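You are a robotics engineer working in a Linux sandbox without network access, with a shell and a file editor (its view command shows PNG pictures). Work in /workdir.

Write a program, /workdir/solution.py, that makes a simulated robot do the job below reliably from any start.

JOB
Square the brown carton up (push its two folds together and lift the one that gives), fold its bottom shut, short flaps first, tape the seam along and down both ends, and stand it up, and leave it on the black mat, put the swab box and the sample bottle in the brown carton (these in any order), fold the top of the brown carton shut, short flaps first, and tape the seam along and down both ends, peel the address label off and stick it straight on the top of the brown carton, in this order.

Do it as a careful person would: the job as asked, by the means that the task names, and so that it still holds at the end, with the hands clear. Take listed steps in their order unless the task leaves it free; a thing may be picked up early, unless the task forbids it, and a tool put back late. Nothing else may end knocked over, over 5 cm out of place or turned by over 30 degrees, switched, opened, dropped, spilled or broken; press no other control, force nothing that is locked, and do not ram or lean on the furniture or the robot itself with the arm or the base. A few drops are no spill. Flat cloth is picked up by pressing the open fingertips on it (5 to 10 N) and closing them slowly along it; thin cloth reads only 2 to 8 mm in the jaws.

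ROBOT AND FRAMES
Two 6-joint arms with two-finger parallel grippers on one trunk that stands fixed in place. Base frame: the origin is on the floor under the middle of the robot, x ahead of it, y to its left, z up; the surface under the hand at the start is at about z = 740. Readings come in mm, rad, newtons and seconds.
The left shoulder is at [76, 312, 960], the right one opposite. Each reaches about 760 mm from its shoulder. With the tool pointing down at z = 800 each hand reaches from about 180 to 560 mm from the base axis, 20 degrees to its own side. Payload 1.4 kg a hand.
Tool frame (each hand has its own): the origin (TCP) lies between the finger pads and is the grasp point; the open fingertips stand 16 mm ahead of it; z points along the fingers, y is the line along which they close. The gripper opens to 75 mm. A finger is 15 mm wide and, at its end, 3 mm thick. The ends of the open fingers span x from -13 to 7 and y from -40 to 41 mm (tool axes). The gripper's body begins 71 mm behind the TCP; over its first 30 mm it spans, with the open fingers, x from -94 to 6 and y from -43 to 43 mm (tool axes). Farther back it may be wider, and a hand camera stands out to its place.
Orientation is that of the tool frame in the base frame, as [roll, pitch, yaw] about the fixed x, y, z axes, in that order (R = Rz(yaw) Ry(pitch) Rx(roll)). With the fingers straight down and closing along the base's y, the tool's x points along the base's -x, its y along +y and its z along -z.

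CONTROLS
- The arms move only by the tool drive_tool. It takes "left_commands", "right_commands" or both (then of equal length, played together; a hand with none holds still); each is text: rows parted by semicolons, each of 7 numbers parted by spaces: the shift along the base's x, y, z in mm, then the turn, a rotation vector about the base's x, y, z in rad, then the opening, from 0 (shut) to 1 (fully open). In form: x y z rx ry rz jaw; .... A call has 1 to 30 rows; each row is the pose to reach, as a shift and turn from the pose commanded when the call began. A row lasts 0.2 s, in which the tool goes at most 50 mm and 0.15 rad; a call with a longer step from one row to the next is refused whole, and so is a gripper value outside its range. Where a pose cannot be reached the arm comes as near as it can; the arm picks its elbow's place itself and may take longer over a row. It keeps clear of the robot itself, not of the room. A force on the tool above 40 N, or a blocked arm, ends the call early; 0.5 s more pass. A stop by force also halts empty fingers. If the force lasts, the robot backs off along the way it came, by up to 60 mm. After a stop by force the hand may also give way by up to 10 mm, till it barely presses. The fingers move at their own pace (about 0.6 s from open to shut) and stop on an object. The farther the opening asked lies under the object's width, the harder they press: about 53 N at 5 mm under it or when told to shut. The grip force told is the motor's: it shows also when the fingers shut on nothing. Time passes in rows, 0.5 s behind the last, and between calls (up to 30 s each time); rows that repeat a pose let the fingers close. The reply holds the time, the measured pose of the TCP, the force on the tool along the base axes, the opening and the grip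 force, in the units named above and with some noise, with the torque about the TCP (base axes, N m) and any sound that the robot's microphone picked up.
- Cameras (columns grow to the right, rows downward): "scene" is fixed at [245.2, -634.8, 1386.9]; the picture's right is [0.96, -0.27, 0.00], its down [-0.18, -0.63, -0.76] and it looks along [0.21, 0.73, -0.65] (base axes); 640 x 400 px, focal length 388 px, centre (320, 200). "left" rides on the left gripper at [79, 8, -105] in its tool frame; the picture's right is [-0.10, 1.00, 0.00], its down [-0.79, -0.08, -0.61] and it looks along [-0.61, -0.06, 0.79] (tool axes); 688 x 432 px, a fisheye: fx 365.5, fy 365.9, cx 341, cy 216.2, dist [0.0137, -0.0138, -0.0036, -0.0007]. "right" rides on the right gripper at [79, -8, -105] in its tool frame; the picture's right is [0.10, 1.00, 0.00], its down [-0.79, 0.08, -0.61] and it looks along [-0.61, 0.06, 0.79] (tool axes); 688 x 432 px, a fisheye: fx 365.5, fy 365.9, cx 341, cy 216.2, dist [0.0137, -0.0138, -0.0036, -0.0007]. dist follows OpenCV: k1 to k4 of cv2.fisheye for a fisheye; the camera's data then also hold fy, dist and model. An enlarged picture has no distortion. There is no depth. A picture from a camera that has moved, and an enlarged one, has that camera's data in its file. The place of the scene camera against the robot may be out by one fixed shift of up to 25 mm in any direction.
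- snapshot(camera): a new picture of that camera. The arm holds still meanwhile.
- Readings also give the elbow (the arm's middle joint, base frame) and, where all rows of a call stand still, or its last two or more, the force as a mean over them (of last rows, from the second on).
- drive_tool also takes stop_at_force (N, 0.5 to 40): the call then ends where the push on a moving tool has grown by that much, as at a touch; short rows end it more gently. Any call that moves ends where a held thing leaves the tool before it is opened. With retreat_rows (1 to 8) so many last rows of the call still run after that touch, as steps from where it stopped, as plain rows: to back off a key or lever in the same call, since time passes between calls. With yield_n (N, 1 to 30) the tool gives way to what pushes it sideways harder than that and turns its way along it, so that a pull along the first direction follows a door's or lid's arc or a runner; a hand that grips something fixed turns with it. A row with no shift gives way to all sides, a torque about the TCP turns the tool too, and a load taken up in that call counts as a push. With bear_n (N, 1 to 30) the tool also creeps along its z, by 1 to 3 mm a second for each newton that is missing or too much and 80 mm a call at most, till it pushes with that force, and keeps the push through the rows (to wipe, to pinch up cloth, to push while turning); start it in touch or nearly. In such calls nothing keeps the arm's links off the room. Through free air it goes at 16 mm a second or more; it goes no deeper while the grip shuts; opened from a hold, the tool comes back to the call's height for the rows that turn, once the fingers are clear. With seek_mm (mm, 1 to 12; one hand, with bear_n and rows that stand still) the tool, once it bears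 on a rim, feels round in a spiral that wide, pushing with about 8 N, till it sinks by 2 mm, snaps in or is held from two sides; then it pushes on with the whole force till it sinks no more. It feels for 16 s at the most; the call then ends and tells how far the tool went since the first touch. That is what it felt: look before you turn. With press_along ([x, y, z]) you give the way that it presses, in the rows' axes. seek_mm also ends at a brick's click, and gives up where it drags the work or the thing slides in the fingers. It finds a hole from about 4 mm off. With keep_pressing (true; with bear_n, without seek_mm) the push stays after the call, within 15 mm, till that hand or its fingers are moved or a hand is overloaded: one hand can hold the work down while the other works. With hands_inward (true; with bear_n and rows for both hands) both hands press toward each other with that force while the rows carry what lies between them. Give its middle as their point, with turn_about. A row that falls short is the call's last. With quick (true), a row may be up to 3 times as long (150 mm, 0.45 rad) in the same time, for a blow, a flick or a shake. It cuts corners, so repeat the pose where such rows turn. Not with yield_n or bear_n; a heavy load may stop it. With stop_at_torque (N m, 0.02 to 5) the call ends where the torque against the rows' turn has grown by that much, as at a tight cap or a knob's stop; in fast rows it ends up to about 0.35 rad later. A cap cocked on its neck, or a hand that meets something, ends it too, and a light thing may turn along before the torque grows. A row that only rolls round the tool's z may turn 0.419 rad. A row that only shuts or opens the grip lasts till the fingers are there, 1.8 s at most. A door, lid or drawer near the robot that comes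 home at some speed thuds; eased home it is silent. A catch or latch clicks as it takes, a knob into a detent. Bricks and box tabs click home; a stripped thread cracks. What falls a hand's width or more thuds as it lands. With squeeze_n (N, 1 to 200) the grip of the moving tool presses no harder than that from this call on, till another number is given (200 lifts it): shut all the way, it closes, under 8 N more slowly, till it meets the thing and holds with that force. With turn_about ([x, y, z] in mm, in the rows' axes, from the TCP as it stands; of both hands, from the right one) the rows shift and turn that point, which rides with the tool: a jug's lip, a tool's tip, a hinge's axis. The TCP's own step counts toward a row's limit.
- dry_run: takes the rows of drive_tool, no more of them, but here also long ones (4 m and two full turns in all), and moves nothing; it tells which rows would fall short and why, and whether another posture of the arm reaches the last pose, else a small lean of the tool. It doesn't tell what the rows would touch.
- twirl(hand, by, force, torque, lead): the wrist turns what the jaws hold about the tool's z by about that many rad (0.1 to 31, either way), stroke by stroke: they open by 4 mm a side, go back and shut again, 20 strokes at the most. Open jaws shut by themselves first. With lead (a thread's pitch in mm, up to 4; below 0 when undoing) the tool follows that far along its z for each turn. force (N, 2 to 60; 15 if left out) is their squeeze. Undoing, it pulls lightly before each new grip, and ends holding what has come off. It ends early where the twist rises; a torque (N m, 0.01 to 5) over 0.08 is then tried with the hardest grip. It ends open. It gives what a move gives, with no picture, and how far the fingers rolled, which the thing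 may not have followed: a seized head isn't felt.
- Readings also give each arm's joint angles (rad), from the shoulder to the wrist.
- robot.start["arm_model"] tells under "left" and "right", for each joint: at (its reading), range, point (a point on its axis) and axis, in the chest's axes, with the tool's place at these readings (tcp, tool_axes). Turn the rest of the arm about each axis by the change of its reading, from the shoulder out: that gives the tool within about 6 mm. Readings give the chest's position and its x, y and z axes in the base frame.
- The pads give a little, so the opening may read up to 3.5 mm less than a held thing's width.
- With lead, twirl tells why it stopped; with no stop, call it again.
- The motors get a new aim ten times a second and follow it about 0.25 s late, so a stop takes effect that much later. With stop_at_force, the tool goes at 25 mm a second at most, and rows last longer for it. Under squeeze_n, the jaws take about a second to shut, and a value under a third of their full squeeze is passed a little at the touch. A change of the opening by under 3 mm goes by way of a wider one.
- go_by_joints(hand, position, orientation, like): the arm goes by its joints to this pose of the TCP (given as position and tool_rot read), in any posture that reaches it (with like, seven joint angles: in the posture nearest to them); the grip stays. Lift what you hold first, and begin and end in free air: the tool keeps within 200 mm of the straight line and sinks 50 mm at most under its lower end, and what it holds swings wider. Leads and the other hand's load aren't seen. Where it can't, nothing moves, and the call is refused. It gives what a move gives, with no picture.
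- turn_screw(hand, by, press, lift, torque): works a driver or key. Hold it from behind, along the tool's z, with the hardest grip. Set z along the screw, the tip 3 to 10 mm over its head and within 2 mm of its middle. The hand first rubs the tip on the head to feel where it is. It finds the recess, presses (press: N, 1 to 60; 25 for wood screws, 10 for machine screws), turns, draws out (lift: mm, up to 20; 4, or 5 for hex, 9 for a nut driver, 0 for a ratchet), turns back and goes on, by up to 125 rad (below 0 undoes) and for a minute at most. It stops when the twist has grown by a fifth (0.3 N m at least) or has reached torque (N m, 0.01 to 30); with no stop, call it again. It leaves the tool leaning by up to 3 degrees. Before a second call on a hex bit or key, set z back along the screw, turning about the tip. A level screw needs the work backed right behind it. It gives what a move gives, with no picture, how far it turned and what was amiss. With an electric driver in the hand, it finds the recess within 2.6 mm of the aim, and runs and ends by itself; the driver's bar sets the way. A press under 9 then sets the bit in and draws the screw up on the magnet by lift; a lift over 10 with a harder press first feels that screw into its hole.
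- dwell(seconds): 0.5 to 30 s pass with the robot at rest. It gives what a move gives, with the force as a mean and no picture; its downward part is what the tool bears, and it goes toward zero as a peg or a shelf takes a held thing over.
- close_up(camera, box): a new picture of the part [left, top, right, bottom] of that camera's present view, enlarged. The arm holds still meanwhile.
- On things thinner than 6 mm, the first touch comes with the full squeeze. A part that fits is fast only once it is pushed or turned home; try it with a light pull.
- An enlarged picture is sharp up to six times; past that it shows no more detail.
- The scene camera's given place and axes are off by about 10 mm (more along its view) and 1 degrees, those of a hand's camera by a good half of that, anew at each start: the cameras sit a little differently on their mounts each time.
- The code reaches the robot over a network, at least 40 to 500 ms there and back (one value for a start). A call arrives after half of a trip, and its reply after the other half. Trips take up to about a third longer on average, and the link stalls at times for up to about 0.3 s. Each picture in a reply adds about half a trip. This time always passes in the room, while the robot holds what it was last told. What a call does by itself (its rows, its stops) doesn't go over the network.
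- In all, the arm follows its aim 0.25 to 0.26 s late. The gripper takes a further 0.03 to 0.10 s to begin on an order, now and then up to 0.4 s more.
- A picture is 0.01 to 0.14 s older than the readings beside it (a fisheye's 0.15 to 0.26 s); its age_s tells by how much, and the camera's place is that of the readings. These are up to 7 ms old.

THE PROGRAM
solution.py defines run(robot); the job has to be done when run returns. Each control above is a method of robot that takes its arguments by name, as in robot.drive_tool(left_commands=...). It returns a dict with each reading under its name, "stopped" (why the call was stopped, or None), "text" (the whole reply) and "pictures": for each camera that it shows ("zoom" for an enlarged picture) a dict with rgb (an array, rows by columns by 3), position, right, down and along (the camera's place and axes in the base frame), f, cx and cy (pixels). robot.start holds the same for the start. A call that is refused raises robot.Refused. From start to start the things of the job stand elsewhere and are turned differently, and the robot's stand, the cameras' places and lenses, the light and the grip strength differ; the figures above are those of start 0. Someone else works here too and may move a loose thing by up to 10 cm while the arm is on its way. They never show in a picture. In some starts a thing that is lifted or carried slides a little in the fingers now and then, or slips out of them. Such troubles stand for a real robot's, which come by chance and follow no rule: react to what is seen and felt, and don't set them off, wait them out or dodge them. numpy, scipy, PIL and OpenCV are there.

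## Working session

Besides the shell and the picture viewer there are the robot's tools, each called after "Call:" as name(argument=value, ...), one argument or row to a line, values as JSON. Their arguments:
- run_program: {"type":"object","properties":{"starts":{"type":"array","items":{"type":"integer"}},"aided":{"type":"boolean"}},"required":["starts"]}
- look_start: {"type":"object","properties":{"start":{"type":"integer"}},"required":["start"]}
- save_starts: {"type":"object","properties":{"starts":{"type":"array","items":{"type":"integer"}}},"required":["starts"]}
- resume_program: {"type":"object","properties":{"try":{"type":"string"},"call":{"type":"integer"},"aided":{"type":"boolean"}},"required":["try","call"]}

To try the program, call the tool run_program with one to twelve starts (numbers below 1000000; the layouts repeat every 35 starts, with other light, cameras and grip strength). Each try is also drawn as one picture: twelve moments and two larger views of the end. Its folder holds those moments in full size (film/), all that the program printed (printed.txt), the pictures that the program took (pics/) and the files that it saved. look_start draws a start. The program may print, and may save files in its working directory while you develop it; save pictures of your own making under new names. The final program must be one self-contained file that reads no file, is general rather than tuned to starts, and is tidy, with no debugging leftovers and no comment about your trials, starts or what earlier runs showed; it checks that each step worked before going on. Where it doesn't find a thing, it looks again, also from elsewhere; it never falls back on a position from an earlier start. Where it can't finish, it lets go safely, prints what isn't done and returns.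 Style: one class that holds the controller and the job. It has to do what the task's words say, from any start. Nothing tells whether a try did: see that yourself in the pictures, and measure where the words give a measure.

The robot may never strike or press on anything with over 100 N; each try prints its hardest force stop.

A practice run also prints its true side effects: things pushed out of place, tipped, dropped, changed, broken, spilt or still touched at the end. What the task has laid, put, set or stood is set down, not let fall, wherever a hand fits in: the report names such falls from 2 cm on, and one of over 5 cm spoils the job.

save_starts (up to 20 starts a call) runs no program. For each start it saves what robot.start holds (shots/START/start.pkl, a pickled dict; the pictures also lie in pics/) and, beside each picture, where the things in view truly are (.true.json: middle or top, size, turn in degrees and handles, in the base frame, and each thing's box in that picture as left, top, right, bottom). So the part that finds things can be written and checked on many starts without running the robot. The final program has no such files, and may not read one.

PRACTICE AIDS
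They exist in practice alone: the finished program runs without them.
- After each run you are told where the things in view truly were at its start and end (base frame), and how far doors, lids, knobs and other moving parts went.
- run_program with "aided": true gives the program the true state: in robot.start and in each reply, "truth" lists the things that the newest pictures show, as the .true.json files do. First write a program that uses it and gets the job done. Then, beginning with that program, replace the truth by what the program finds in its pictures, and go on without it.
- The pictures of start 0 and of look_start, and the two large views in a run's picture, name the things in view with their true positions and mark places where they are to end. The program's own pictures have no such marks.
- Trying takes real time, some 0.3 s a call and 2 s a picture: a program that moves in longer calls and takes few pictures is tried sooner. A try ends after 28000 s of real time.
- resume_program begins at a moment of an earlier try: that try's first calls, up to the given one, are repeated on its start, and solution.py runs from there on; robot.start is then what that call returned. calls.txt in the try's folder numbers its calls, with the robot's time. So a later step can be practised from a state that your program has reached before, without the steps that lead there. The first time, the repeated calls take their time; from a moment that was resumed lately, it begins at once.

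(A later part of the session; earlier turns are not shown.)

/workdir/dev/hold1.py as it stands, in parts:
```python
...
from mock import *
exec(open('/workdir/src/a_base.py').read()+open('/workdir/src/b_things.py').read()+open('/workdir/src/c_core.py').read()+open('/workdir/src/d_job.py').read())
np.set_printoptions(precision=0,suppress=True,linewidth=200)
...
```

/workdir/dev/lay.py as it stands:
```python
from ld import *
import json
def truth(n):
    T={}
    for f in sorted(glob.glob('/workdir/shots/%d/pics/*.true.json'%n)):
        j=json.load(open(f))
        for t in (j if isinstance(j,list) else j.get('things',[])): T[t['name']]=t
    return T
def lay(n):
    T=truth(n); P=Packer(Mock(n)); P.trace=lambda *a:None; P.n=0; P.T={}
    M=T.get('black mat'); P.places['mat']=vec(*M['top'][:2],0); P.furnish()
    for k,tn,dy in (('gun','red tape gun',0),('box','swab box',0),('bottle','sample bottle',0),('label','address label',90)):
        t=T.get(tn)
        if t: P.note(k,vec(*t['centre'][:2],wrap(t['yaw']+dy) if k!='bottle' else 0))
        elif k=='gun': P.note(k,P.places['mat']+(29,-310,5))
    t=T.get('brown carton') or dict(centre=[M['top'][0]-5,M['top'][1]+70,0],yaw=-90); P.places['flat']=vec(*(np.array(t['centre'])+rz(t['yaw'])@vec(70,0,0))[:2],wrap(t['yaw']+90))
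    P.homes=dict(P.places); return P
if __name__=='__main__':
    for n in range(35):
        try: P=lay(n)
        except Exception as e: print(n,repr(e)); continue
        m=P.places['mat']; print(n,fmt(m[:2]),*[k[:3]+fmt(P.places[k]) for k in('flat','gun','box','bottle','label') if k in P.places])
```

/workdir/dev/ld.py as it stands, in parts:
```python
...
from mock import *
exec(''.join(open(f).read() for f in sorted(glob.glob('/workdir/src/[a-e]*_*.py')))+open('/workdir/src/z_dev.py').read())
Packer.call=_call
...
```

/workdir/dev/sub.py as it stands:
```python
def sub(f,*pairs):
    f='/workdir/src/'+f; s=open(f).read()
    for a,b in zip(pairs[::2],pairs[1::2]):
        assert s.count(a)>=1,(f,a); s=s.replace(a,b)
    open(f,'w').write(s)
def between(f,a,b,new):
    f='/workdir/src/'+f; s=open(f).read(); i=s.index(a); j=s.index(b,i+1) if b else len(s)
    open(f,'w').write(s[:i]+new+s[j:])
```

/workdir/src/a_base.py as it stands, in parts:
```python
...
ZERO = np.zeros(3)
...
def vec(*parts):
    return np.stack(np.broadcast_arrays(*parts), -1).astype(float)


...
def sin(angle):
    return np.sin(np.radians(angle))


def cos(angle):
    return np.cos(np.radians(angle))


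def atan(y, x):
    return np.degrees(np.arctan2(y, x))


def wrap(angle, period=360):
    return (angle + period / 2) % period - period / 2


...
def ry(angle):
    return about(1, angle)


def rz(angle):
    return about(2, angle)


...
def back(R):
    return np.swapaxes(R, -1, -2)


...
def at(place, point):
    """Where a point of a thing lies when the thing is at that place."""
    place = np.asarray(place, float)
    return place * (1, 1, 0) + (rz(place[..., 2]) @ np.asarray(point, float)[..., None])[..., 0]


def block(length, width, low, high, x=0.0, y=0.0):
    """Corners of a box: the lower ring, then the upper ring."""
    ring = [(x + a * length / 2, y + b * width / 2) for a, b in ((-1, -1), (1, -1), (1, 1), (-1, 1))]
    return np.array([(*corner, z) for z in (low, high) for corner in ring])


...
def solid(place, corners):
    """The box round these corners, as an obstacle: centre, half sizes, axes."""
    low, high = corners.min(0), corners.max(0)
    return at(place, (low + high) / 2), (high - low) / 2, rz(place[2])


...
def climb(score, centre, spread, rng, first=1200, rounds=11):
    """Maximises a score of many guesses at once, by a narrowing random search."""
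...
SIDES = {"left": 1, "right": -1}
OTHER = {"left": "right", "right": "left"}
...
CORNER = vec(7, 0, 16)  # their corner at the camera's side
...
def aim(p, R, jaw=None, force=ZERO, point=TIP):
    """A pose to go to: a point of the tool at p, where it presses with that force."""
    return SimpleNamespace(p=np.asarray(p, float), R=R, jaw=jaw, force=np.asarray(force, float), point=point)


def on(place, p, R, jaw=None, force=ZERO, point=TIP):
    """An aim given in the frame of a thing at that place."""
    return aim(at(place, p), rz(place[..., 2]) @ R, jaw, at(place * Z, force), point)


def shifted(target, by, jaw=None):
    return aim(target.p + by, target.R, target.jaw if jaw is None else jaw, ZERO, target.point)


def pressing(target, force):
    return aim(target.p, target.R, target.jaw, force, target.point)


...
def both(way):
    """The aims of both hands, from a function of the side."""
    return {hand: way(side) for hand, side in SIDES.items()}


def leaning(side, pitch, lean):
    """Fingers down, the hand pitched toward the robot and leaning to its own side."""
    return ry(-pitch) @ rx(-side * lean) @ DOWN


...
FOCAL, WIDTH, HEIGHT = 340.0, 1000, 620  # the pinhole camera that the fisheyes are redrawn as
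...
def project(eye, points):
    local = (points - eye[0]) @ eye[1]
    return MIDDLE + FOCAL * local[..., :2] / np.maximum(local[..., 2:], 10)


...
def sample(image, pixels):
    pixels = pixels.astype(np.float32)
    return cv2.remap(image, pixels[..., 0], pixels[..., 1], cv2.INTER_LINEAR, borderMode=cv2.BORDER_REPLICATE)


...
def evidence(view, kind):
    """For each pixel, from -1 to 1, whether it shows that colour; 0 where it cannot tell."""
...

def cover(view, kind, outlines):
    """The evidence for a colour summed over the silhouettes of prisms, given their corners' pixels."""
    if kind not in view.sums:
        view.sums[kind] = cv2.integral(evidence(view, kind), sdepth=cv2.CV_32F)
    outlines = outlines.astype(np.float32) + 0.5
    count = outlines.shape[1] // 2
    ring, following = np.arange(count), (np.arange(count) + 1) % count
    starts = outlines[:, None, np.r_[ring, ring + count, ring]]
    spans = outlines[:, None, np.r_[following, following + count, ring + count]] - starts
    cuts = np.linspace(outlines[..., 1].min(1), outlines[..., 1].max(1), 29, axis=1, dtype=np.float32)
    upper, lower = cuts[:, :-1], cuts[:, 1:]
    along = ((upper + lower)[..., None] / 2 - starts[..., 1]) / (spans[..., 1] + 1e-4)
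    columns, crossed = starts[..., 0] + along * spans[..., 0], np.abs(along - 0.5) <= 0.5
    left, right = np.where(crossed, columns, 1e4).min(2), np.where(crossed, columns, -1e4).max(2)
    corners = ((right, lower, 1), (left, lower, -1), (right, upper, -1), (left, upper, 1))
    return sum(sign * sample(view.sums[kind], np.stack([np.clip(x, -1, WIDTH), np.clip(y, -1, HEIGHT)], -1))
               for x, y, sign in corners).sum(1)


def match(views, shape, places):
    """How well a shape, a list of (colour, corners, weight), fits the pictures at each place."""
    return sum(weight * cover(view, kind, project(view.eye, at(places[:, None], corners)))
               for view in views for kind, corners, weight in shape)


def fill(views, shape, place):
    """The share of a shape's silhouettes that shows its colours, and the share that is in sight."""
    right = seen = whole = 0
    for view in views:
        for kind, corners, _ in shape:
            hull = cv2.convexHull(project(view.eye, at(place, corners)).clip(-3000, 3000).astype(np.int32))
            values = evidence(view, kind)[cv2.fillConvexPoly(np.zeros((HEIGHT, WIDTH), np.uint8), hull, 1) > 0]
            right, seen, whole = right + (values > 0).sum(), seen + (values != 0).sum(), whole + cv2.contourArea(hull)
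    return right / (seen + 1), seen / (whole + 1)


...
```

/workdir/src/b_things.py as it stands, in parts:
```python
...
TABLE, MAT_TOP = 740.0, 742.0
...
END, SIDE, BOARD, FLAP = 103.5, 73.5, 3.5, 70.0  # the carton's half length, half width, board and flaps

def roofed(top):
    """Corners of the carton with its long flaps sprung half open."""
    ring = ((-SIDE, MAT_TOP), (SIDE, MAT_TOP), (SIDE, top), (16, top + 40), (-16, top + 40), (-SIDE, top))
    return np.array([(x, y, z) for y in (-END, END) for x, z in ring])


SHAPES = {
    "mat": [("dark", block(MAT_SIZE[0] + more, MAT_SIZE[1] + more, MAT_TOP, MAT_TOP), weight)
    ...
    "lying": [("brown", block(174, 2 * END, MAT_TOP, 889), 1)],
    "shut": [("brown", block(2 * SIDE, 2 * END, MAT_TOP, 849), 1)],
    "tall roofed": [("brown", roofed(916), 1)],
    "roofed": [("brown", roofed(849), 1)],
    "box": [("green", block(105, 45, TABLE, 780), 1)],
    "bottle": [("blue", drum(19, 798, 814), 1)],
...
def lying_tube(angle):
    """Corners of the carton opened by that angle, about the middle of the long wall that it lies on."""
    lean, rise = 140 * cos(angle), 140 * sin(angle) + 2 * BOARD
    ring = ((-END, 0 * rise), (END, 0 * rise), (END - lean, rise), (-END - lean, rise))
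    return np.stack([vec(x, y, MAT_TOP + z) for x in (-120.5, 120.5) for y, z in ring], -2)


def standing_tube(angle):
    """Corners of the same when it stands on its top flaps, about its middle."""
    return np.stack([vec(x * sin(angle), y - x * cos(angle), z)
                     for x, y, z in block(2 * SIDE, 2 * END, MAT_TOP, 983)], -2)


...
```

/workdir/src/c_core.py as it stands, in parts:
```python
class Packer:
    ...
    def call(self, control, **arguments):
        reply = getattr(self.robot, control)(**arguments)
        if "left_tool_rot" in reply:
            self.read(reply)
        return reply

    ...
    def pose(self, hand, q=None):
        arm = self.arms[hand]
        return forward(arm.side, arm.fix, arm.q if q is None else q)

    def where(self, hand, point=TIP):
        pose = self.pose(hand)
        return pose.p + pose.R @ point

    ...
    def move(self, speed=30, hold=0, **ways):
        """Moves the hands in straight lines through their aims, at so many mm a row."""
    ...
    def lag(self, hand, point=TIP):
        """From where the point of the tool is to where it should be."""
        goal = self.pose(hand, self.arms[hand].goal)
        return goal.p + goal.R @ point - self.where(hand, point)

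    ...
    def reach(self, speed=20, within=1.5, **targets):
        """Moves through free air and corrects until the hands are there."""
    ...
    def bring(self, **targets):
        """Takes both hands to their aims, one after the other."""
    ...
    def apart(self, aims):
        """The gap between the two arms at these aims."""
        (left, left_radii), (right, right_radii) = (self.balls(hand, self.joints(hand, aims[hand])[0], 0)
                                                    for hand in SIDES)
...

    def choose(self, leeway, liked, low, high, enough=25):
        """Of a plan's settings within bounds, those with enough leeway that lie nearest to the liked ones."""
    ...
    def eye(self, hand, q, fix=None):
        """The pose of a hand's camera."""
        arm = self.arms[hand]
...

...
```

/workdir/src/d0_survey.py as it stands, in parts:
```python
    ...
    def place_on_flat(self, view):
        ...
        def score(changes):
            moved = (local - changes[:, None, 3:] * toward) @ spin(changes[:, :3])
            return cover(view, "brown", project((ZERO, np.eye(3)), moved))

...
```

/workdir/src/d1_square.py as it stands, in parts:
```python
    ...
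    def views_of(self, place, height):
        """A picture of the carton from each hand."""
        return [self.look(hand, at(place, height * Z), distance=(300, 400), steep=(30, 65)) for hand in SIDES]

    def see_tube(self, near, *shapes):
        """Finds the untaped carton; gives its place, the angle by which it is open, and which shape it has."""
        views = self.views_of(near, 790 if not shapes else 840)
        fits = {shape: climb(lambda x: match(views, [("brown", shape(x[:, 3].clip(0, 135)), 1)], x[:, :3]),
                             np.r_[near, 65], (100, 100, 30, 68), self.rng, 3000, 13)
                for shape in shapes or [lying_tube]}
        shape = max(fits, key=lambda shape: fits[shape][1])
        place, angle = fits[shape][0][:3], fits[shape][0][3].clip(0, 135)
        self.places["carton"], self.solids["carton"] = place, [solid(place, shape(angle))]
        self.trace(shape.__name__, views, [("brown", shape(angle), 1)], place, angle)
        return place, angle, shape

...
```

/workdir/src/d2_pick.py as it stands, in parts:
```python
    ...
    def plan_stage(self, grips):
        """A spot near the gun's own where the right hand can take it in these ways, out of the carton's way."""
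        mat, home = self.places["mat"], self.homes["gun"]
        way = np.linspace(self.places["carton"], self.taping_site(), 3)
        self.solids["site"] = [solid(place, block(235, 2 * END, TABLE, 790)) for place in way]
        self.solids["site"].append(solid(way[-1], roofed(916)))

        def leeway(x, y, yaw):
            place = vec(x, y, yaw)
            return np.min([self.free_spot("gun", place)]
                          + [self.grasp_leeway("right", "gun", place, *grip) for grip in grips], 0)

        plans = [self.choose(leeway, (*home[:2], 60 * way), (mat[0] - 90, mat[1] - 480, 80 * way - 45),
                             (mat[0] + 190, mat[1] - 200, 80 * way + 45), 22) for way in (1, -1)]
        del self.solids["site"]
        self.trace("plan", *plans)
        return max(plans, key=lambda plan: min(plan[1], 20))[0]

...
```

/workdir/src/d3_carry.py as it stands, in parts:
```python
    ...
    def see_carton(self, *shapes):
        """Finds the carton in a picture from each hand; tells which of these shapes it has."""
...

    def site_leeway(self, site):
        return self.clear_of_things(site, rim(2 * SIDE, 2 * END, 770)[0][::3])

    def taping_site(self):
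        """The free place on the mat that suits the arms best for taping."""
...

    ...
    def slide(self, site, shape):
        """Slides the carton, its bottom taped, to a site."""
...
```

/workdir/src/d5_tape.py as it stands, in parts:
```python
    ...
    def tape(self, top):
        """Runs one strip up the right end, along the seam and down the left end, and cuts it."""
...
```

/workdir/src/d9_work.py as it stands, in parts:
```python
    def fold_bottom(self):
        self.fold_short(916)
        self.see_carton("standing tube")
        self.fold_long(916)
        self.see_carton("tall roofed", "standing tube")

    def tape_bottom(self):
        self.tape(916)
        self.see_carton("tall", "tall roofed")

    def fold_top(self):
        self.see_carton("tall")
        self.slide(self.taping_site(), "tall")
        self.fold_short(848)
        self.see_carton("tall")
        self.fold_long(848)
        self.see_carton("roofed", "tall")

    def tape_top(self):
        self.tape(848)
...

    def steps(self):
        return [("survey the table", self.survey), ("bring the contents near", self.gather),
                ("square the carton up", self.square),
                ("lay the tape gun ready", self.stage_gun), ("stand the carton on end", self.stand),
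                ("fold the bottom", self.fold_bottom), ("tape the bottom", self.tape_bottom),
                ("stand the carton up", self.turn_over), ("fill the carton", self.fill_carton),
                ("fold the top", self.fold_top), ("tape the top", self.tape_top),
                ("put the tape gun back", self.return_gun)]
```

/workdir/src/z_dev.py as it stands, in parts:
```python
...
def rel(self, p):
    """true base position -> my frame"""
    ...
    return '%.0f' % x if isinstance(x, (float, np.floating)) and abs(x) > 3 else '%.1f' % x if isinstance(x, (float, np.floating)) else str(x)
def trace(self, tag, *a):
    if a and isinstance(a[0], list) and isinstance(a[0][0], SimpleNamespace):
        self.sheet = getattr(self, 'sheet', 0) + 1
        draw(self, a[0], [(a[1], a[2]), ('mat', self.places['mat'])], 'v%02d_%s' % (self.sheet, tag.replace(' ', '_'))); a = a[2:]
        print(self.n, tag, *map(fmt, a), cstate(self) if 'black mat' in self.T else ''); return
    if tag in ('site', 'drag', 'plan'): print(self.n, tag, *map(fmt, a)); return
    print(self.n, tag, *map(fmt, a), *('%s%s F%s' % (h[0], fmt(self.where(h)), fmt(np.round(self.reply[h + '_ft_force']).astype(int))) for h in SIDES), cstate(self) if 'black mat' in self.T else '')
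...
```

```bash
cd /workdir
cat > src/d4_fold.py <<'E'
    # ------------------------------------------------------------------------- folding

    def tip_on(self, flap, angle, force=0, off=0):
        """Shut fingertips on a flap that is bent in by that angle."""
        along, normal = Z * cos(angle) - flap.out * sin(angle), Z * sin(angle) + flap.out * cos(angle)
        spot = flap.hinge + np.interp(angle, (45, 90), (54, flap.lever)) * along + (4 + off) * normal
        return on(self.places["carton"], spot, flap.axes(angle), 0, -force * normal)

    def over_flap(self, flap, angle=0):
        return shifted(self.tip_on(flap, angle, off=22), 45 * Z)

    def fold(self, goal, stride, most, **flaps):
        """Bends a flap inward under each hand's tips, in step; gives the angles that they came to."""
        place = self.places["carton"]

        def bent(hand):
            lever = (self.where(hand) - at(place, flaps[hand].hinge)) @ rz(place[2])
            return wrap(atan(-lever @ flaps[hand].out, lever[2]) - 86) + 90

        self.reach(within=3, **{hand: self.tip_on(flap, 0, off=18) for hand, flap in flaps.items()})
        angle, forces, history = 0, np.full(len(flaps), 2.0), []
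        for _ in range(30):
            self.move(7, 1, **{hand: self.tip_on(flaps[hand], angle, force) for hand, force in zip(flaps, forces)})
            reached = np.array([bent(hand) for hand in flaps])
            self.trace("fold", angle, reached, forces)
            history.append(reached.min())
            stalled = len(history) > 4 and forces.max() >= most and history[-1] < history[-3] + 2
            if reached.min() > goal - 4 or stalled:
                break
            forces = np.clip(forces + 0.15 * (angle - reached), 0, most)
            angle = min(goal, reached.min() + stride)
        self.call("dwell", seconds=7)
        return reached

    def lift_off(self, height, *hands):
        self.move(12, **{hand: aim(vec(*self.where(hand)[:2], height), self.pose(hand, self.arms[hand].goal).R)
                         for hand in hands})
        self.trace("off")

    def fold_short(self, top):
        """Bends the short flaps so far in that they spring back to level; the contents may stop the left one."""
        place = self.places["carton"]

        def flap(side, pitch):
            return SimpleNamespace(
                hinge=vec(1.4 * pitch - 45, 101.5 * side, top - 4.5), out=side * Y, lever=54,
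                axes=lambda angle: leaning(side, pitch, np.interp(angle, (0, 90, 135, 165), (50, 25, 15, 5))))

        def leeway(pitch):
            return self.leeway(both(lambda side: [
                on(place, vec(-35, side * y, top + z), flap(side, pitch).axes(angle), 0)
                for angle, y, z in ((0, 127, 95), (90, 48, 0), (150, 72, -50), (150, 72, 80))]), ["carton"])

        pitch = self.choose(leeway, [8], [5], [22], 12)[0][0]
        flaps = both(lambda side: flap(side, pitch))
        self.trace("plan", pitch, leeway(np.array([pitch])))
        self.bring(**{hand: self.over_flap(flaps[hand]) for hand in SIDES})
        reached = self.fold(154, 28, 6, **flaps)
        self.lift_off(top + 80, *SIDES)
        if (reached < (125, 143)).any():
            raise RuntimeError("the short flaps do not bend in")

    def long_flap(self, hand, top, ys, lever=54, others=(0, 0), beside=None):
        """The near flap for the left hand or the far one for the right, with the hand's best pose on it.

        The other flap goes through a range of angles meanwhile; beside is where the other hand will be.
        """
        place, side = self.places["carton"], SIDES[hand]
        walls = [solid(place, block(2 * SIDE, 2 * END, TABLE, top))]
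        own, other = ([solid(place, block(BOARD + FLAP * sin(angle), 2 * END, top, top + FLAP * cos(angle),
                                          way * (FLAP * sin(angle) / 2 - 71.5))) for angle in angles]
                      for way, angles in ((side, [0]), (-side, np.linspace(*others, 4))))

        def flap(y, pitch, lean, roll):
            return SimpleNamespace(hinge=vec(-71.5 * side, y, top - 1.5), out=-side * X, lever=lever,
                                   axes=lambda angle: leaning(side, pitch, lean) @ rz(roll))

        def leeway(*settings):
            over_it, upright = self.over_flap(flap(*settings)), self.tip_on(flap(*settings), 0)
            down = self.tip_on(flap(*settings), 90)
            gaps = [self.leeway({hand: [over_it, upright]}, ["carton"], work=walls + own + other[:1]),
                    self.leeway({hand: [down, shifted(down, 85 * Z)]}, ["carton"], work=walls + other)]
            return np.min(gaps + [self.apart({hand: down, OTHER[hand]: beside}) - 8] if beside else gaps, 0)

        liked = (40, 35, 0) if hand == "left" else (15, 42, 0)
        settings, gap = self.choose(leeway, (ys[-1], *liked), (ys[0], 5, 15, -90), (ys[-1], 60, 58, 90), 16)
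        self.trace("plan", hand, settings, gap)
        return flap(*settings)

    def fold_together(self, top):
        """Folds both long flaps at once, so that the pushes on the empty carton cancel."""
        far = self.long_flap("right", top, [0], others=(90, 90))
        near = self.long_flap("left", top, [0], others=(90, 90), beside=self.tip_on(far, 90))
        self.bring(left=self.over_flap(near), right=self.over_flap(far))
        self.fold(90, 14, 10, left=near, right=far)
        self.lift_off(top + 85, *SIDES)

    def fold_braced(self, top):
        """Folds the far flap while the left hand, astride the near one, backs the wall and holds a short flap down."""
        place = self.places["carton"]

        def brace(pitch, lean):
            R = leaning(1, pitch, lean) @ rz(90)
            return [on(place, vec(22.5 * cos(pitch) - SIDE - off, 72, top - 9 - 22.5 * sin(pitch)) - far * R[..., 2],
                       R, 0.6, point=CORNER) for far, off in ((90, 4), (30, 10), (0, 8), (0, 0))]

        way = brace(*self.choose(lambda *settings: self.leeway({"left": brace(*settings)}, ["carton"]),
                                 (16, 55), (5, 50), (22, 62), 12)[0])
        far = self.long_flap("right", top, (20, 55), beside=way[-1])
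        self.bring(left=way[0], right=self.over_flap(far))
        self.reach(within=3, left=way[1])
        self.move(7, 1, left=way[2:])
        self.trace("brace", self.lag("left"))
        self.fold(90, 18, 9, right=far)
        self.move(12, left=way[2::-1], right=shifted(self.tip_on(far, 90), 85 * Z))

    def fold_held(self, top, hand):
        """Folds the hand's long flap while the other hand holds the carton down by the folded one."""
        holder = OTHER[hand]
        folded = self.long_flap(holder, top, (-25, 25), 32, (0, 70))
        held = self.tip_on(folded, 90)
        flap = self.long_flap(hand, top, folded.hinge[1:2], others=(90, 90), beside=held)
        self.bring(**{holder: self.over_flap(folded, 45), hand: self.over_flap(flap)})
        self.reach(within=3, **{holder: self.tip_on(folded, 45, off=8)})
        self.move(7, 2, **{holder: [self.tip_on(folded, 65, 3), self.tip_on(folded, 90, 8),
                                    pressing(held, at(self.places["carton"] * Z, 3 * folded.out - 27 * Z) * (-1, -1, 1)
                                             * (-1, -1, 1) - 6 * rz(self.places["carton"][2]) @ folded.out)]})
        self.trace("held", self.lag(holder))
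        self.fold(90, 18, 9, **{hand: flap})
        self.lift_off(top + 85, *SIDES)

    def fold_long(self, top, fold_first):
        """Folds the long flaps down on the short ones; let go, they spring half open."""
        for _ in range(5):
            near, far = self.see_flaps(top)
            if min(near, far) > 38:
                return
            if max(near, far) > 38:
                self.fold_held(top, "left" if near < far else "right")
            else:
                fold_first(top)
        raise RuntimeError("the long flaps do not go down")

E
python3 - <<'E'
import sys; sys.path.insert(0,'dev')
from sub import *
sub('d4_fold.py','''                                    pressing(held, at(self.places["carton"] * Z, 3 * folded.out - 27 * Z) * (-1, -1, 1)
                                             * (-1, -1, 1) - 6 * rz(self.places["carton"][2]) @ folded.out)]})''',
'''                                    pressing(held, -3 * folded.out - 27 * Z)]})''')
between('b_things.py','def roofed(top):','SHAPES = {','''def roofed(top, near=52, far=52):
    """Corners of the standing carton whose upper long flaps are bent in by these angles."""
    near, far = np.broadcast_arrays(near, far)
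    ring = ((-SIDE, MAT_TOP), (SIDE, MAT_TOP), (SIDE, top), (SIDE - FLAP * sin(far), top + FLAP * cos(far)),
            (FLAP * sin(near) - SIDE, top + FLAP * cos(near)), (-SIDE, top))
    return np.stack([vec(x + 0 * near, y, z) for y in (-END, END) for x, z in ring], -2)


''')
sub('b_things.py','''    "shut": [("brown", block(2 * SIDE, 2 * END, MAT_TOP, 849), 1)],
    "tall roofed": [("brown", roofed(916), 1)],
    "roofed": [("brown", roofed(849), 1)],
''','')
sub('d3_carry.py','''    def site_leeway(''','''    def see_flaps(self, top):
        """Finds the standing carton; gives the angles by which its near and far upper long flaps are bent in."""
        near = self.places["carton"]
        views = self.views_of(near, top - 30)
        found = climb(lambda x: match(views, [("brown", roofed(top, *x[:, 3:].clip(0, 90).T), 1)], x[:, :3]),
                      np.r_[near, 45, 45], (110, 110, 30, 45, 45), self.rng, 3000, 14)[0]
        place, angles = found[:3], found[3:].clip(0, 90)
        self.places["carton"], self.solids["carton"] = place, [solid(place, roofed(top, *angles))]
        self.trace("flaps", views, [("brown", roofed(top, *angles), 1)], place, angles)
        return angles

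    def site_leeway(''')
between('d9_work.py','    def fold_bottom','    def steps','''    def fold_bottom(self):
        self.fold_short(916)
        self.fold_long(916, self.fold_together)

    def tape_bottom(self):
        self.tape(916)
        self.see_flaps(916)

    def fold_top(self):
        self.see_carton("tall")
        self.slide(self.taping_site(), "tall")
        self.fold_short(848)
        self.fold_long(848, self.fold_braced)

    def tape_top(self):
        self.tape(848)
        self.see_flaps(848)

''')
E
grep -n "def pressing" -A2 src/a_base.py
cat > dev/q2.py <<'E'
from lay import *
for n in [0,3,6,12,16,25,31,34]:
    P=lay(n); site=P.taping_site(); P.places['carton']=site
    for top in (916,848):
        out=[]; P.trace=lambda t,*a: out.extend(map(fmt,a[1:]))
        if top==848:
            P.solids.pop('box',0); P.solids.pop('bottle',0)
        P.solids.pop('gun',0)
        if top==916:
            far = P.long_flap("right", top, [0], others=(90, 90))
            near = P.long_flap("left", top, [0], others=(90, 90), beside=P.tip_on(far, 90))
        for hand in SIDES:
            out.append('|')
            folded = P.long_flap(OTHER[hand], top, (-25, 25), 32, (0, 70)); held = P.tip_on(folded, 90)
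            flap = P.long_flap(hand, top, folded.hinge[1:2], others=(90, 90), beside=held)
        print(n,top,*out)
E
cd dev; python3 q2.py
```

```text
228:def pressing(target, force):
229-    return aim(target.p, target.R, target.jaw, force, target.point)
230-
0 916 (0.0 29 40 -10) 16 (0.0 48 35 0.0) 13 | (19 29 32 17) 10 (19 40 35 -0.1) 23 | (25 40 35 -0.0) 28 (25 29 40 1.3) 16
0 848 | (19 21 29 22) 16 (19 40 35 0.0) 24 | (25 40 35 -0.2) 28 (25 21 40 -1.7) 16
3 916 (0.0 27 40 -0.7) 16 (0.0 48 35 -1.2) 14 | (21 29 24 11) 13 (21 40 35 -8) 16 | (25 40 35 -0.0) 28 (25 27 40 4) 16
3 848 | (19 12 43 -65) 16 (19 41 36 -14) 16 | (25 40 35 -0.2) 28 (25 22 41 -33) 16
6 916 (0.0 15 40 -2.3) 16 (0.0 43 34 -2.4) 16 | (22 17 34 26) 17 (22 40 35 0.1) 28 | (25 40 35 -0.0) 28 (25 15 40 -3) 16
6 848 | (21 9 44 -66) 16 (21 42 36 2.0) 16 | (25 40 35 -0.2) 28 (25 23 41 -32) 16
12 916 (0.0 29 40 -6) 16 (0.0 48 35 -0.9) 13 | (24 30 24 11) 12 (24 40 36 -8) 16 | (25 40 35 -0.0) 28 (25 28 40 -4) 16
12 848 | (19 19 34 25) 17 (19 40 35 -0.1) 28 | (25 40 35 -0.2) 28 (25 20 40 -2.9) 16
16 916 (0.0 33 40 -7) 16 (0.0 48 35 -0.6) 12 | (12 31 39 28) 6 (12 40 35 0.1) 28 | (25 40 35 -0.0) 28 (25 33 40 5) 16
16 848 | (13 25 23 18) 14 (13 40 36 -6) 16 | (25 40 35 -0.2) 28 (25 24 40 -8) 16
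25 916 (0.0 29 40 -5) 16 (0.0 48 35 -0.6) 13 | (21 29 31 17) 9 (21 40 35 0.1) 22 | (25 40 35 -0.0) 28 (25 29 40 -7) 16
25 848 | (17 19 39 28) 16 (17 40 35 -0.1) 28 | (25 40 35 -0.2) 28 (25 21 40 -1.9) 16
31 916 (0.0 15 40 -2.6) 16 (0.0 42 34 -3) 16 | (19 10 45 -63) 16 (19 40 35 -0.5) 16 | (25 40 35 -0.0) 28 (25 15 40 -3) 16
31 848 | (21 9 44 -66) 16 (21 42 36 2.0) 16 | (25 40 35 -0.2) 28 (25 23 41 -30) 16
34 916 (0.0 31 40 -3) 16 (0.0 49 35 -1.4) 13 | (15 29 38 26) 8 (15 40 35 0.1) 28 | (25 40 35 -0.0) 28 (25 32 40 -1.7) 16
34 848 | (25 21 39 30) 14 (25 40 35 -0.1) 28 | (25 40 35 -0.2) 28 (25 23 40 -0.5) 16
```

```bash
cd /workdir; cat > logs <<'E'
#!/bin/bash
# logs of the newest run's starts
N0=$(ls -d /workdir/runs/* | sort -V | tail -1 | sed 's/.*\///; s/_.*//'); N0=${R:-$N0}
for d in $(ls -d /workdir/runs/${N0}_* | sort -V); do echo "== ${d##*/}"; cat $d/log.txt | grep -E "${G:-.}" | sed -E 's/[BFLR]B[=~](89|90) ?//g; s/ t90//; s/LW~[0-9]+ ?//' | cut -c1-${W:-220} | tail -${N:-60}; done
E
./res 072_start3 9 11
```

```text
072_start3 call 240
1889 solution.py
```

Call:
resume_program(
  try="072_start3",
  call=240,
  aided=true,
)

```text
start 3: the program ran to its end; ended at 673 s after 78 calls; force stops 1, the hardest at 44 N; side effects: lab carton back top is still touched; picture: runs/073_start3/film.png
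truly, at the start (base frame, mm): brown carton middle [380.0, 70.0, 744.0], turned -90.0 degrees; black mat top [385.0, 0.0, 742.0], turned -90.0 degrees; swab box middle [307.0, 259.0, 760.0], turned 50.0 degrees; brown carton inside top [335.0, 70.0, 815.0], turned -90.0 degrees; sample bottle middle [425.0, 329.0, 777.0], turned 29.0 degrees; address label middle [540.0, 275.0, 815.0], turned -90.0 degrees; brown carton back bottom flap middle [294.0, -70.0, 753.0], turned to 0.0 degrees (shut 90.0, open 0.0); brown carton front bottom flap middle [294.0, 70.0, 744.0], turned to 0.0 degrees (shut 90.0, open 0.0); brown carton right bottom flap middle [298.0, -100.0, 746.0], turned to -0.0 degrees (shut 90.0, open 0.0); brown carton left bottom flap middle [298.0, 100.0, 750.0], turned to 0.0 degrees (shut 90.0, open 0.0); brown carton back wall middle [380.0, -70.0, 753.0], turned to 178.0 degrees (shut 90.0, open 0.0); brown carton right wall middle [380.0, -100.0, 746.0], turned to 2.0 degrees (shut 90.0, open 0.0); brown carton left wall middle [380.0, 100.0, 750.0], turned to 2.0 degrees (shut 90.0, open 0.0); brown carton back top flap middle [466.0, -70.0, 753.0], turned to 0.0 degrees (shut 90.0, open 0.0); brown carton left top flap middle [462.0, 100.0, 750.0], turned to 0.0 degrees (shut 90.0, open 0.0); brown carton right top flap middle [462.0, -100.0, 746.0], turned to -0.0 degrees (shut 90.0, open 0.0)
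truly, at the end (base frame, mm): brown carton middle [428.0, -69.0, 795.0], turned -105.0 degrees; swab box middle [384.0, -51.0, 769.0], turned -106.0 degrees; sample bottle middle [314.0, -41.0, 782.0], turned 18.0 degrees; address label middle [540.0, 275.0, 815.0], turned -90.0 degrees; brown carton right wall middle [332.0, -153.0, 795.0], turned to 87.2 degrees (shut 90.0, open 0.0); brown carton right top flap middle [340.0, -118.0, 841.0], turned to 90.2 degrees (shut 90.0, open 0.0); red tape gun middle [296.0, -230.0, 771.0], turned -71.0 degrees; brown carton back top flap middle [286.0, -39.0, 881.0], turned to -2.4 degrees (shut 90.0, open 0.0); brown carton back wall middle [287.0, -39.0, 794.0], turned to 92.8 degrees (shut 90.0, open 0.0); brown carton front top flap middle [401.0, -62.0, 867.0], turned to 51.5 degrees (shut 90.0, open 0.0); brown carton left top flap middle [376.0, 10.0, 842.0], turned to 88.6 degrees (shut 90.0, open 0.0); brown carton left bottom flap middle [376.0, 10.0, 748.0], turned to 89.7 degrees (shut 90.0, open 0.0); brown carton left wall middle [383.0, 45.0, 795.0], turned to 87.2 degrees (shut 90.0, open 0.0); green tea towel middle [358.0, -476.0, 757.0]; label feeder middle [566.0, 275.0, 777.0], turned -90.0 degrees
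truly, parts that move: brown carton back bottom flap turns from 90 (shut) to 0 (open) degrees: 0 at the start, 0 to 90 on the way, 90 at the end; brown carton front bottom flap turns from 90 (shut) to 0 (open) degrees: 0 at the start, 0 to 90.3 on the way, 90 at the end; brown carton right bottom flap turns from 90 (shut) to 0 (open) degrees: -0 at the start, -0 to 90 on the way, 89.7 at the end; brown carton left bottom flap turns from 90 (shut) to 0 (open) degrees: 0 at the start, 0 to 90 on the way, 89.7 at the end; brown carton back wall turns from 90 (shut) to 0 (open) degrees: 178 at the start, 92.8 to 178 on the way, 92.8 at the end; brown carton right wall turns from 90 (shut) to 0 (open) degrees: 2 at the start, 2 to 87.2 on the way, 87.2 at the end; brown carton left wall turns from 90 (shut) to 0 (open) degrees: 2 at the start, 2 to 87.2 on the way, 87.2 at the end; brown carton back top flap turns from 90 (shut) to 0 (open) degrees: 0 at the start, -6.2 to 1.1 on the way, -2.4 at the end
```

```bash
cd /workdir; N=150 ./logs | tail -n +16
```

```text
265 fold 154 (142 155) (3 2.8) l(419 -21 804) F(-1 -2 8) r(436 -161 797) F(-3 1 2) C=[530 -68 794] y-83 LT=136 LW=87 RT=149
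266 fold 154 (142 155) (5 2.7) l(419 -20 803) F(-1 -3 8) r(436 -161 798) F(-3 1 3) C=[530 -68 794] y-83 LT=136 LW=87 RT=149
267 fold 154 (143 155) (6 2.6) l(419 -20 803) F(2 -6 10) r(437 -160 798) F(-1 2 3) C=[530 -68 794] y-83 LT=136 LW=87 RT=149
269 off l(419 -19 928) F(-4 3 -2) r(437 -161 927) F(0 0 -2) C=[527 -61 794] y-83 LT=82 LW=87 RT=90
273 flaps (459 -76 7) (90 4) C=[527 -61 794] y-83 LT=82 LW=87 RT=90
273 plan left (25 40 35 -0.0) 28
273 plan right (25 23 40 -32) 16
277 held (30 -43 47) l(387 -13 803) F(3 -3 11) r(553 -40 944) F(0 0 0) C=[498 -40 818] y-78 t100 BT=-3 LT=135 LW=87 RT=90
279 fold 0 (8) (2.0) l(387 -13 803) F(2 -3 11) r(524 -42 897) F(2 1 0) C=[498 -40 818] y-78 t100 BT=-3 LT=135 LW=87 RT=90
280 fold 26 (24) (0.8) l(386 -12 803) F(2 -3 11) r(509 -44 897) F(3 0 1) C=[497 -42 818] y-79 t100 BT=-2 FT=3 LT=135 LW=87 RT=90
281 fold 42 (32) (1.1) l(386 -12 803) F(2 -3 11) r(502 -45 893) F(5 -1 5) C=[496 -42 817] y-79 t100 BT=-2 FT=10 LT=135 LW=87 RT=90
282 fold 50 (42) (2.6) l(387 -12 803) F(2 -3 12) r(495 -46 888) F(5 0 6) C=[496 -43 817] y-79 t100 BT=-2 FT=16 LT=135 LW=87 RT=90
283 fold 60 (54) (4) l(387 -12 803) F(3 -3 10) r(487 -47 880) F(2 0 5) C=[496 -43 817] y-79 t100 BT=-2 FT=25 LT=135 LW=87 RT=90
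284 fold 72 (58) (5) l(387 -12 802) F(2 -3 11) r(489 -46 874) F(7 1 9) C=[496 -42 816] y-79 t99 BT=-3 FT=28 LT=135 LW=87 RT=90
285 fold 76 (61) (7) l(386 -12 802) F(2 -3 9) r(488 -46 871) F(8 0 13) C=[496 -42 815] y-79 t99 BT=-4 FT=29 LT=135 LW=87 RT=90
286 fold 79 (64) (9) l(385 -13 801) F(2 -4 8) r(489 -46 869) F(6 0 15) C=[495 -42 814] y-79 t98 BT=-5 FT=30 LT=135 LW=87 RT=90
287 fold 82 (65) (9) l(385 -13 801) F(2 -3 10) r(490 -46 867) F(4 1 14) C=[495 -42 814] y-79 t98 BT=-6 FT=30 LT=135 LW=87 RT=90
288 fold 83 (66) (9) l(384 -13 801) F(3 -3 9) r(490 -45 866) F(5 0 15) C=[495 -42 814] y-79 t98 BT=-6 FT=30 LT=135 LW=87 RT=90
290 off l(385 -12 933) F(1 0 -1) r(491 -46 932) F(-2 0 0) C=[455 -51 795] y-95 FT=15 LT=90 LW=87 RT=90
294 flaps (384 -54 -6) (2.1 18) C=[455 -51 795] y-95 FT=15 LT=90 LW=87 RT=90
294 plan right (55 15 39 10) 16
299 brace (0.1 2.1 -3) l(337 17 840) F(-3 1 3) r(488 -10 947) F(0 0 1) C=[455 -51 794] y-95 FT=15 LT=90 LW=87 RT=90
301 fold 0 (7) (2.0) l(338 17 840) F(-3 0 2) r(457 -6 898) F(1 1 1) C=[455 -51 794] y-95 FT=15 LT=91 LW=87 RT=90
302 fold 25 (19) (0.9) l(337 18 840) F(-2 1 2) r(447 -5 897) F(5 0 0) C=[455 -51 795] y-95 FT=19 LT=91 LW=87 RT=90
303 fold 37 (27) (1.9) l(337 18 840) F(-3 0 3) r(441 -4 894) F(6 0 2) C=[455 -51 795] y-95 FT=26 LT=91 LW=87 RT=90
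304 fold 45 (34) (3) l(337 18 840) F(-3 0 3) r(435 -4 890) F(4 -3 3) C=[455 -51 795] y-95 FT=33 LT=91 LW=87 RT=90
305 fold 52 (45) (5) l(337 18 840) F(-2 0 3) r(428 -3 885) F(5 0 4) C=[455 -51 795] y-95 FT=43 LT=91 LW=87 RT=90
306 fold 63 (59) (6) l(337 18 840) F(-3 0 2) r(420 -2.8 875) F(5 0 5) C=[455 -51 795] y-95 FT=57 LT=91 LW=87 RT=90
307 fold 77 (75) (7) l(337 18 840) F(-2 0 1) r(414 -3 863) F(3 0 5) C=[455 -51 795] y-95 FT=73 LT=91 LW=87 RT=90
308 fold 90 (91) (7) l(337 18 840) F(-1 1 2) r(411 -4 849) F(2 0 6) C=[455 -51 795] y-95 FT=88 LT=91 LW=87 RT=90
314 flaps (383 -48 -5) (82 79) C=[455 -51 795] y-95 FT=51 LT=88 LW=87 RT=90
DONE 9 fold the top call 314 time 661.4
317 locate gun (304 -234 -69) (1.6 0.6 0.9) 0.8 1.0 C=[437 -69 795] y-104 FT=51 LT=88 LW=87 RT=90
   [318] stopped in row 3 (right hand): the force on the tool passed its limit at 44 N (the readings are from after the stop); the commanded pose is now the measured one (10 -22 118 74 0.0 0.4) (37 0.5 131 49 1.4 -71) (1
  File "solution.py", line 1862, in _dmove
    if not FINE: return _move(self, speed, hold, **ways)
                        ~~~~~^^^^^^^^^^^^^^^^^^^^^^^^^^^
  File "solution.py", line 581, in move
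    return self.drive(orders, {hand: jaw[1:] for hand, jaw in jaws.items()}, hold)
           ~~~~~~~~~~^^^^^^^^^^^^^^^^^^^^^^^^^^^^^^^^^^^^^^^^^^^^^^^^^^^^^^^^^^^^^
  File "solution.py", line 551, in drive
    raise RuntimeError("a move was cut short: %s" % (reply["stopped"] or "out of reach"))
RuntimeError: a move was cut short: stopped in row 3 (right hand): the force on the tool passed its limit at 44 N (the readings are from after the stop); the commanded pose is now the measured one
calls 318 cpu 8 time 672.6
```

```bash
cd /workdir; python3 - <<'E'
import cv2,glob,numpy as np
fs=sorted(glob.glob('runs/073_start3/v*flaps.jpg')); print(fs)
cv2.imwrite('view/a.png',cv2.resize(np.vstack([cv2.imread(f) for f in fs]),None,fx=1.4,fy=1.4))
E
```

```text
['runs/073_start3/v23_flaps.jpg', 'runs/073_start3/v24_flaps.jpg', 'runs/073_start3/v25_flaps.jpg']
```

View /workdir/view/a.png

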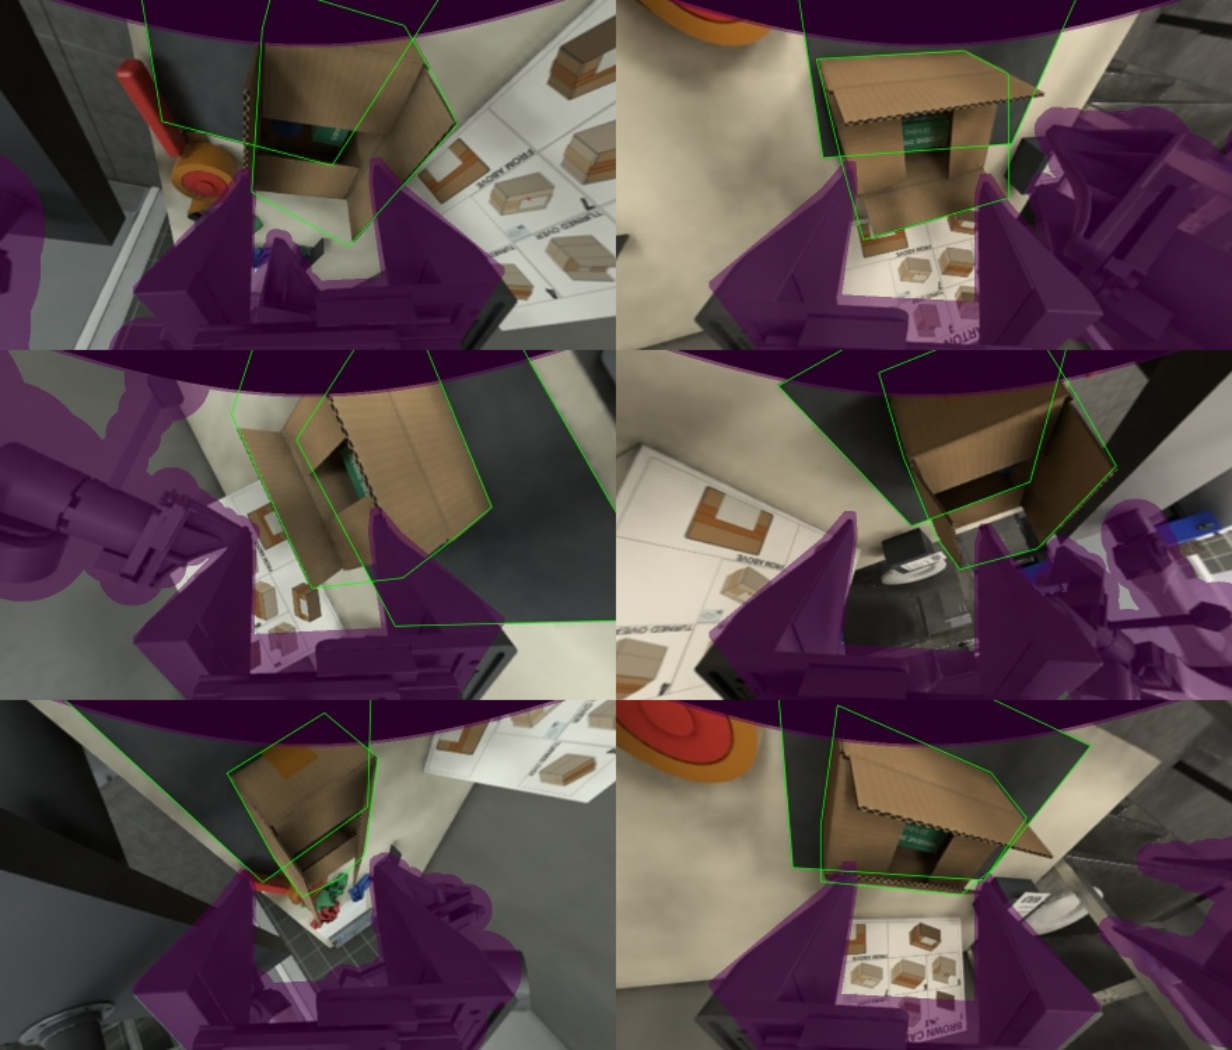

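```bash
cd /workdir; python3 - <<'E'
import sys; sys.path.insert(0,'dev')
from sub import *
between('a_base.py','def cover(','def fill(','''def cover(view, kind, outlines):
    """The evidence for a colour summed over silhouettes, each that of some prisms, given their corners' pixels."""
    if kind not in view.sums:
        view.sums[kind] = cv2.integral(evidence(view, kind), sdepth=cv2.CV_32F)
    outlines = outlines.astype(np.float32) + 0.5
    count = outlines.shape[2] // 2
    ring, following = np.arange(count), (np.arange(count) + 1) % count
    starts = outlines[:, None, :, np.r_[ring, ring + count, ring]]
    spans = outlines[:, None, :, np.r_[following, following + count, ring + count]] - starts
    rows = outlines[..., 1]
    cuts = np.linspace(rows.min((1, 2)), rows.max((1, 2)), 33, axis=1, dtype=np.float32)[..., None]
    upper, lower = cuts[:, :-1], cuts[:, 1:]
    along = ((upper + lower)[..., None] / 2 - starts[..., 1]) / (spans[..., 1] + 1e-4)
    columns, crossed = starts[..., 0] + along * spans[..., 0], np.abs(along - 0.5) <= 0.5
    left = np.sort(np.where(crossed, columns, WIDTH).min(3).clip(-1, WIDTH), 2)
    right = np.sort(np.where(crossed.any(3), np.where(crossed, columns, -1).max(3), WIDTH).clip(-1, WIDTH), 2)
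    left[..., 1:] = np.maximum(left[..., 1:], right[..., :-1])
    corners = ((right, lower, 1), (left, lower, -1), (right, upper, -1), (left, upper, 1))
    return sum(sign * sample(view.sums[kind], vec(x, y.clip(-1, HEIGHT)).reshape(len(x), -1, 2))
               for x, y, sign in corners).sum(1)


def match(views, shape, places):
    """How well a shape, a list of (colour, corners, weight), fits the pictures at each place."""
    return sum(weight * cover(view, kind, project(view.eye, at(places[:, None, None], corners)))
               for view in views for kind, corners, weight in shape)


''')
sub('d0_survey.py','project((ZERO, np.eye(3)), moved))','project((ZERO, np.eye(3)), moved[:, None]))')
sub('d1_square.py','shape(x[:, 3].clip(0, 135))','shape(x[:, 3:].clip(0, 135))','distance=(300, 400), steep=(30, 65)','distance=(350, 450), steep=(30, 65)')
between('b_things.py','def roofed(','SHAPES = {','''def flapped(top, angles):
    """The standing carton's body and its upper flaps (near, far, left, right), bent in by these angles."""
    parts = [block(2 * SIDE, 2 * END, MAT_TOP, top - 1) + 0 * angles[..., :1, None]]
    for k, (out, far, half) in enumerate(((-X, 71.5, END), (X, 71.5, END), (Y, 101.5, 70), (-Y, 101.5, 70))):
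        plate = block(BOARD, 2 * half, 0, FLAP) @ back(rz(atan(out[1], out[0])) @ ry(-angles[..., k]))
        parts.append(plate + far * out + (top - 2 - 1.5 * (k > 1)) * Z)
    return np.stack(parts, -3)


''')
sub('d2_pick.py','solid(way[-1], roofed(916))','solid(way[-1], block(2 * SIDE, 2 * END, TABLE, 956))')
between('d3_carry.py','    def see_flaps','    def site_leeway','''    def see_flaps(self, top):
        """Finds the standing carton; gives the angles by which its upper flaps (near, far, left, right) are bent in."""
        near = self.places["carton"]
        views = self.views_of(near, top - 30)
        found = climb(lambda x: match(views, [("brown", flapped(top, x[:, 3:].clip(0, 90)), 1)], x[:, :3]),
                      np.r_[near, [45] * 4], (100, 100, 30, *[55] * 4), self.rng, 2000, 16)[0]
        place, angles = found[:3], found[3:].clip(0, 90)
        self.places["carton"], self.solids["carton"] = place, [solid(place, np.vstack(flapped(top, angles)))]
        self.trace("flaps", views, [("brown", part, 1) for part in flapped(top, angles)], place, angles)
        return angles

''')
sub('d4_fold.py','near, far = self.see_flaps(top)','near, far = self.see_flaps(top)[:2]')
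sub('z_dev.py',"""a = a[2:]
""","""keep(self, tag, a[0], a[2]); a = a[2:]
""",'def trace(self','''def keep(self, tag, views, place):
    V = [dict(hand=v.hand, eye=v.eye, png=cv2.imencode('.jpg', v.rgb.clip(0, 255).astype('u1'), [1, 97, 7, 0x111111])[1], hidden=np.packbits(v.hidden),
              off=[float(np.median((t - u)[200:300, 400:600])) for t, u in zip(tones_of(v.rgb), (v.red, v.yellow, v.light))]) for v in views]
    T = {n: (t, rel(self, t.get('centre') or t.get('top'))) for n, t in self.T.items() if 'black mat' in self.T and (t.get('centre') or t.get('top'))}
    pickle.dump(dict(V=V, T=T, place=place, n=self.n, mat=self.places['mat']), open('k%02d_%s.pkl' % (self.sheet, tag.replace(' ', '_')), 'wb'))
def tones_of(rgb):
    tone = np.log(cv2.GaussianBlur(rgb, (0, 0), 0.9) + 2); return tone[..., 0] - tone[..., 1], tone[..., 1] - tone[..., 2], tone.mean(2)
def unkeep(path):
    d = pickle.load(open(path, 'rb')); V = []
    for v in d['V']:
        rgb = cv2.imdecode(v['png'], 1).astype('f4'); r, y, l = (t - np.float32(o) for t, o in zip(tones_of(rgb), v['off']))
        V.append(SimpleNamespace(hand=v['hand'], eye=v['eye'], rgb=rgb, red=r, yellow=y, light=l, hidden=np.unpackbits(v['hidden']).reshape(HEIGHT, WIDTH) > 0, maps={}, sums={}))
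    d['V'] = V; return SimpleNamespace(**d)
def trace(self''')
E
grep -n "def lying_tube" -A14 src/b_things.py | head -3; ./res 072_start3 9 11; cd dev; python3 -c "
from ld import *
print(flapped(848,np.array([0,52,90,45.])).round()[1:,[0,6]]); print(flapped(848,np.zeros((7,4))).shape, lying_tube(np.zeros((7,1))).shape, standing_tube(np.zeros((7,1))).shape)"
```

```text
70:def lying_tube(angle):
71-    """Corners of the carton opened by that angle, about the middle of the long wall that it lies on."""
72-    lean, rise = 140 * cos(angle), 140 * sin(angle) + 2 * BOARD
072_start3 call 240
1906 solution.py
[[[ -70.  104.  846.]
  [ -73. -104.  916.]]

 [[  70. -104.  845.]
  [  17.  104.  890.]]

 [[  70.  102.  843.]
  [ -70.   32.  846.]]

 [[ -70. -100.  843.]
  [  70.  -53.  895.]]]
(7, 5, 8, 3) (7, 1, 8, 3) (7, 1, 8, 3)
```

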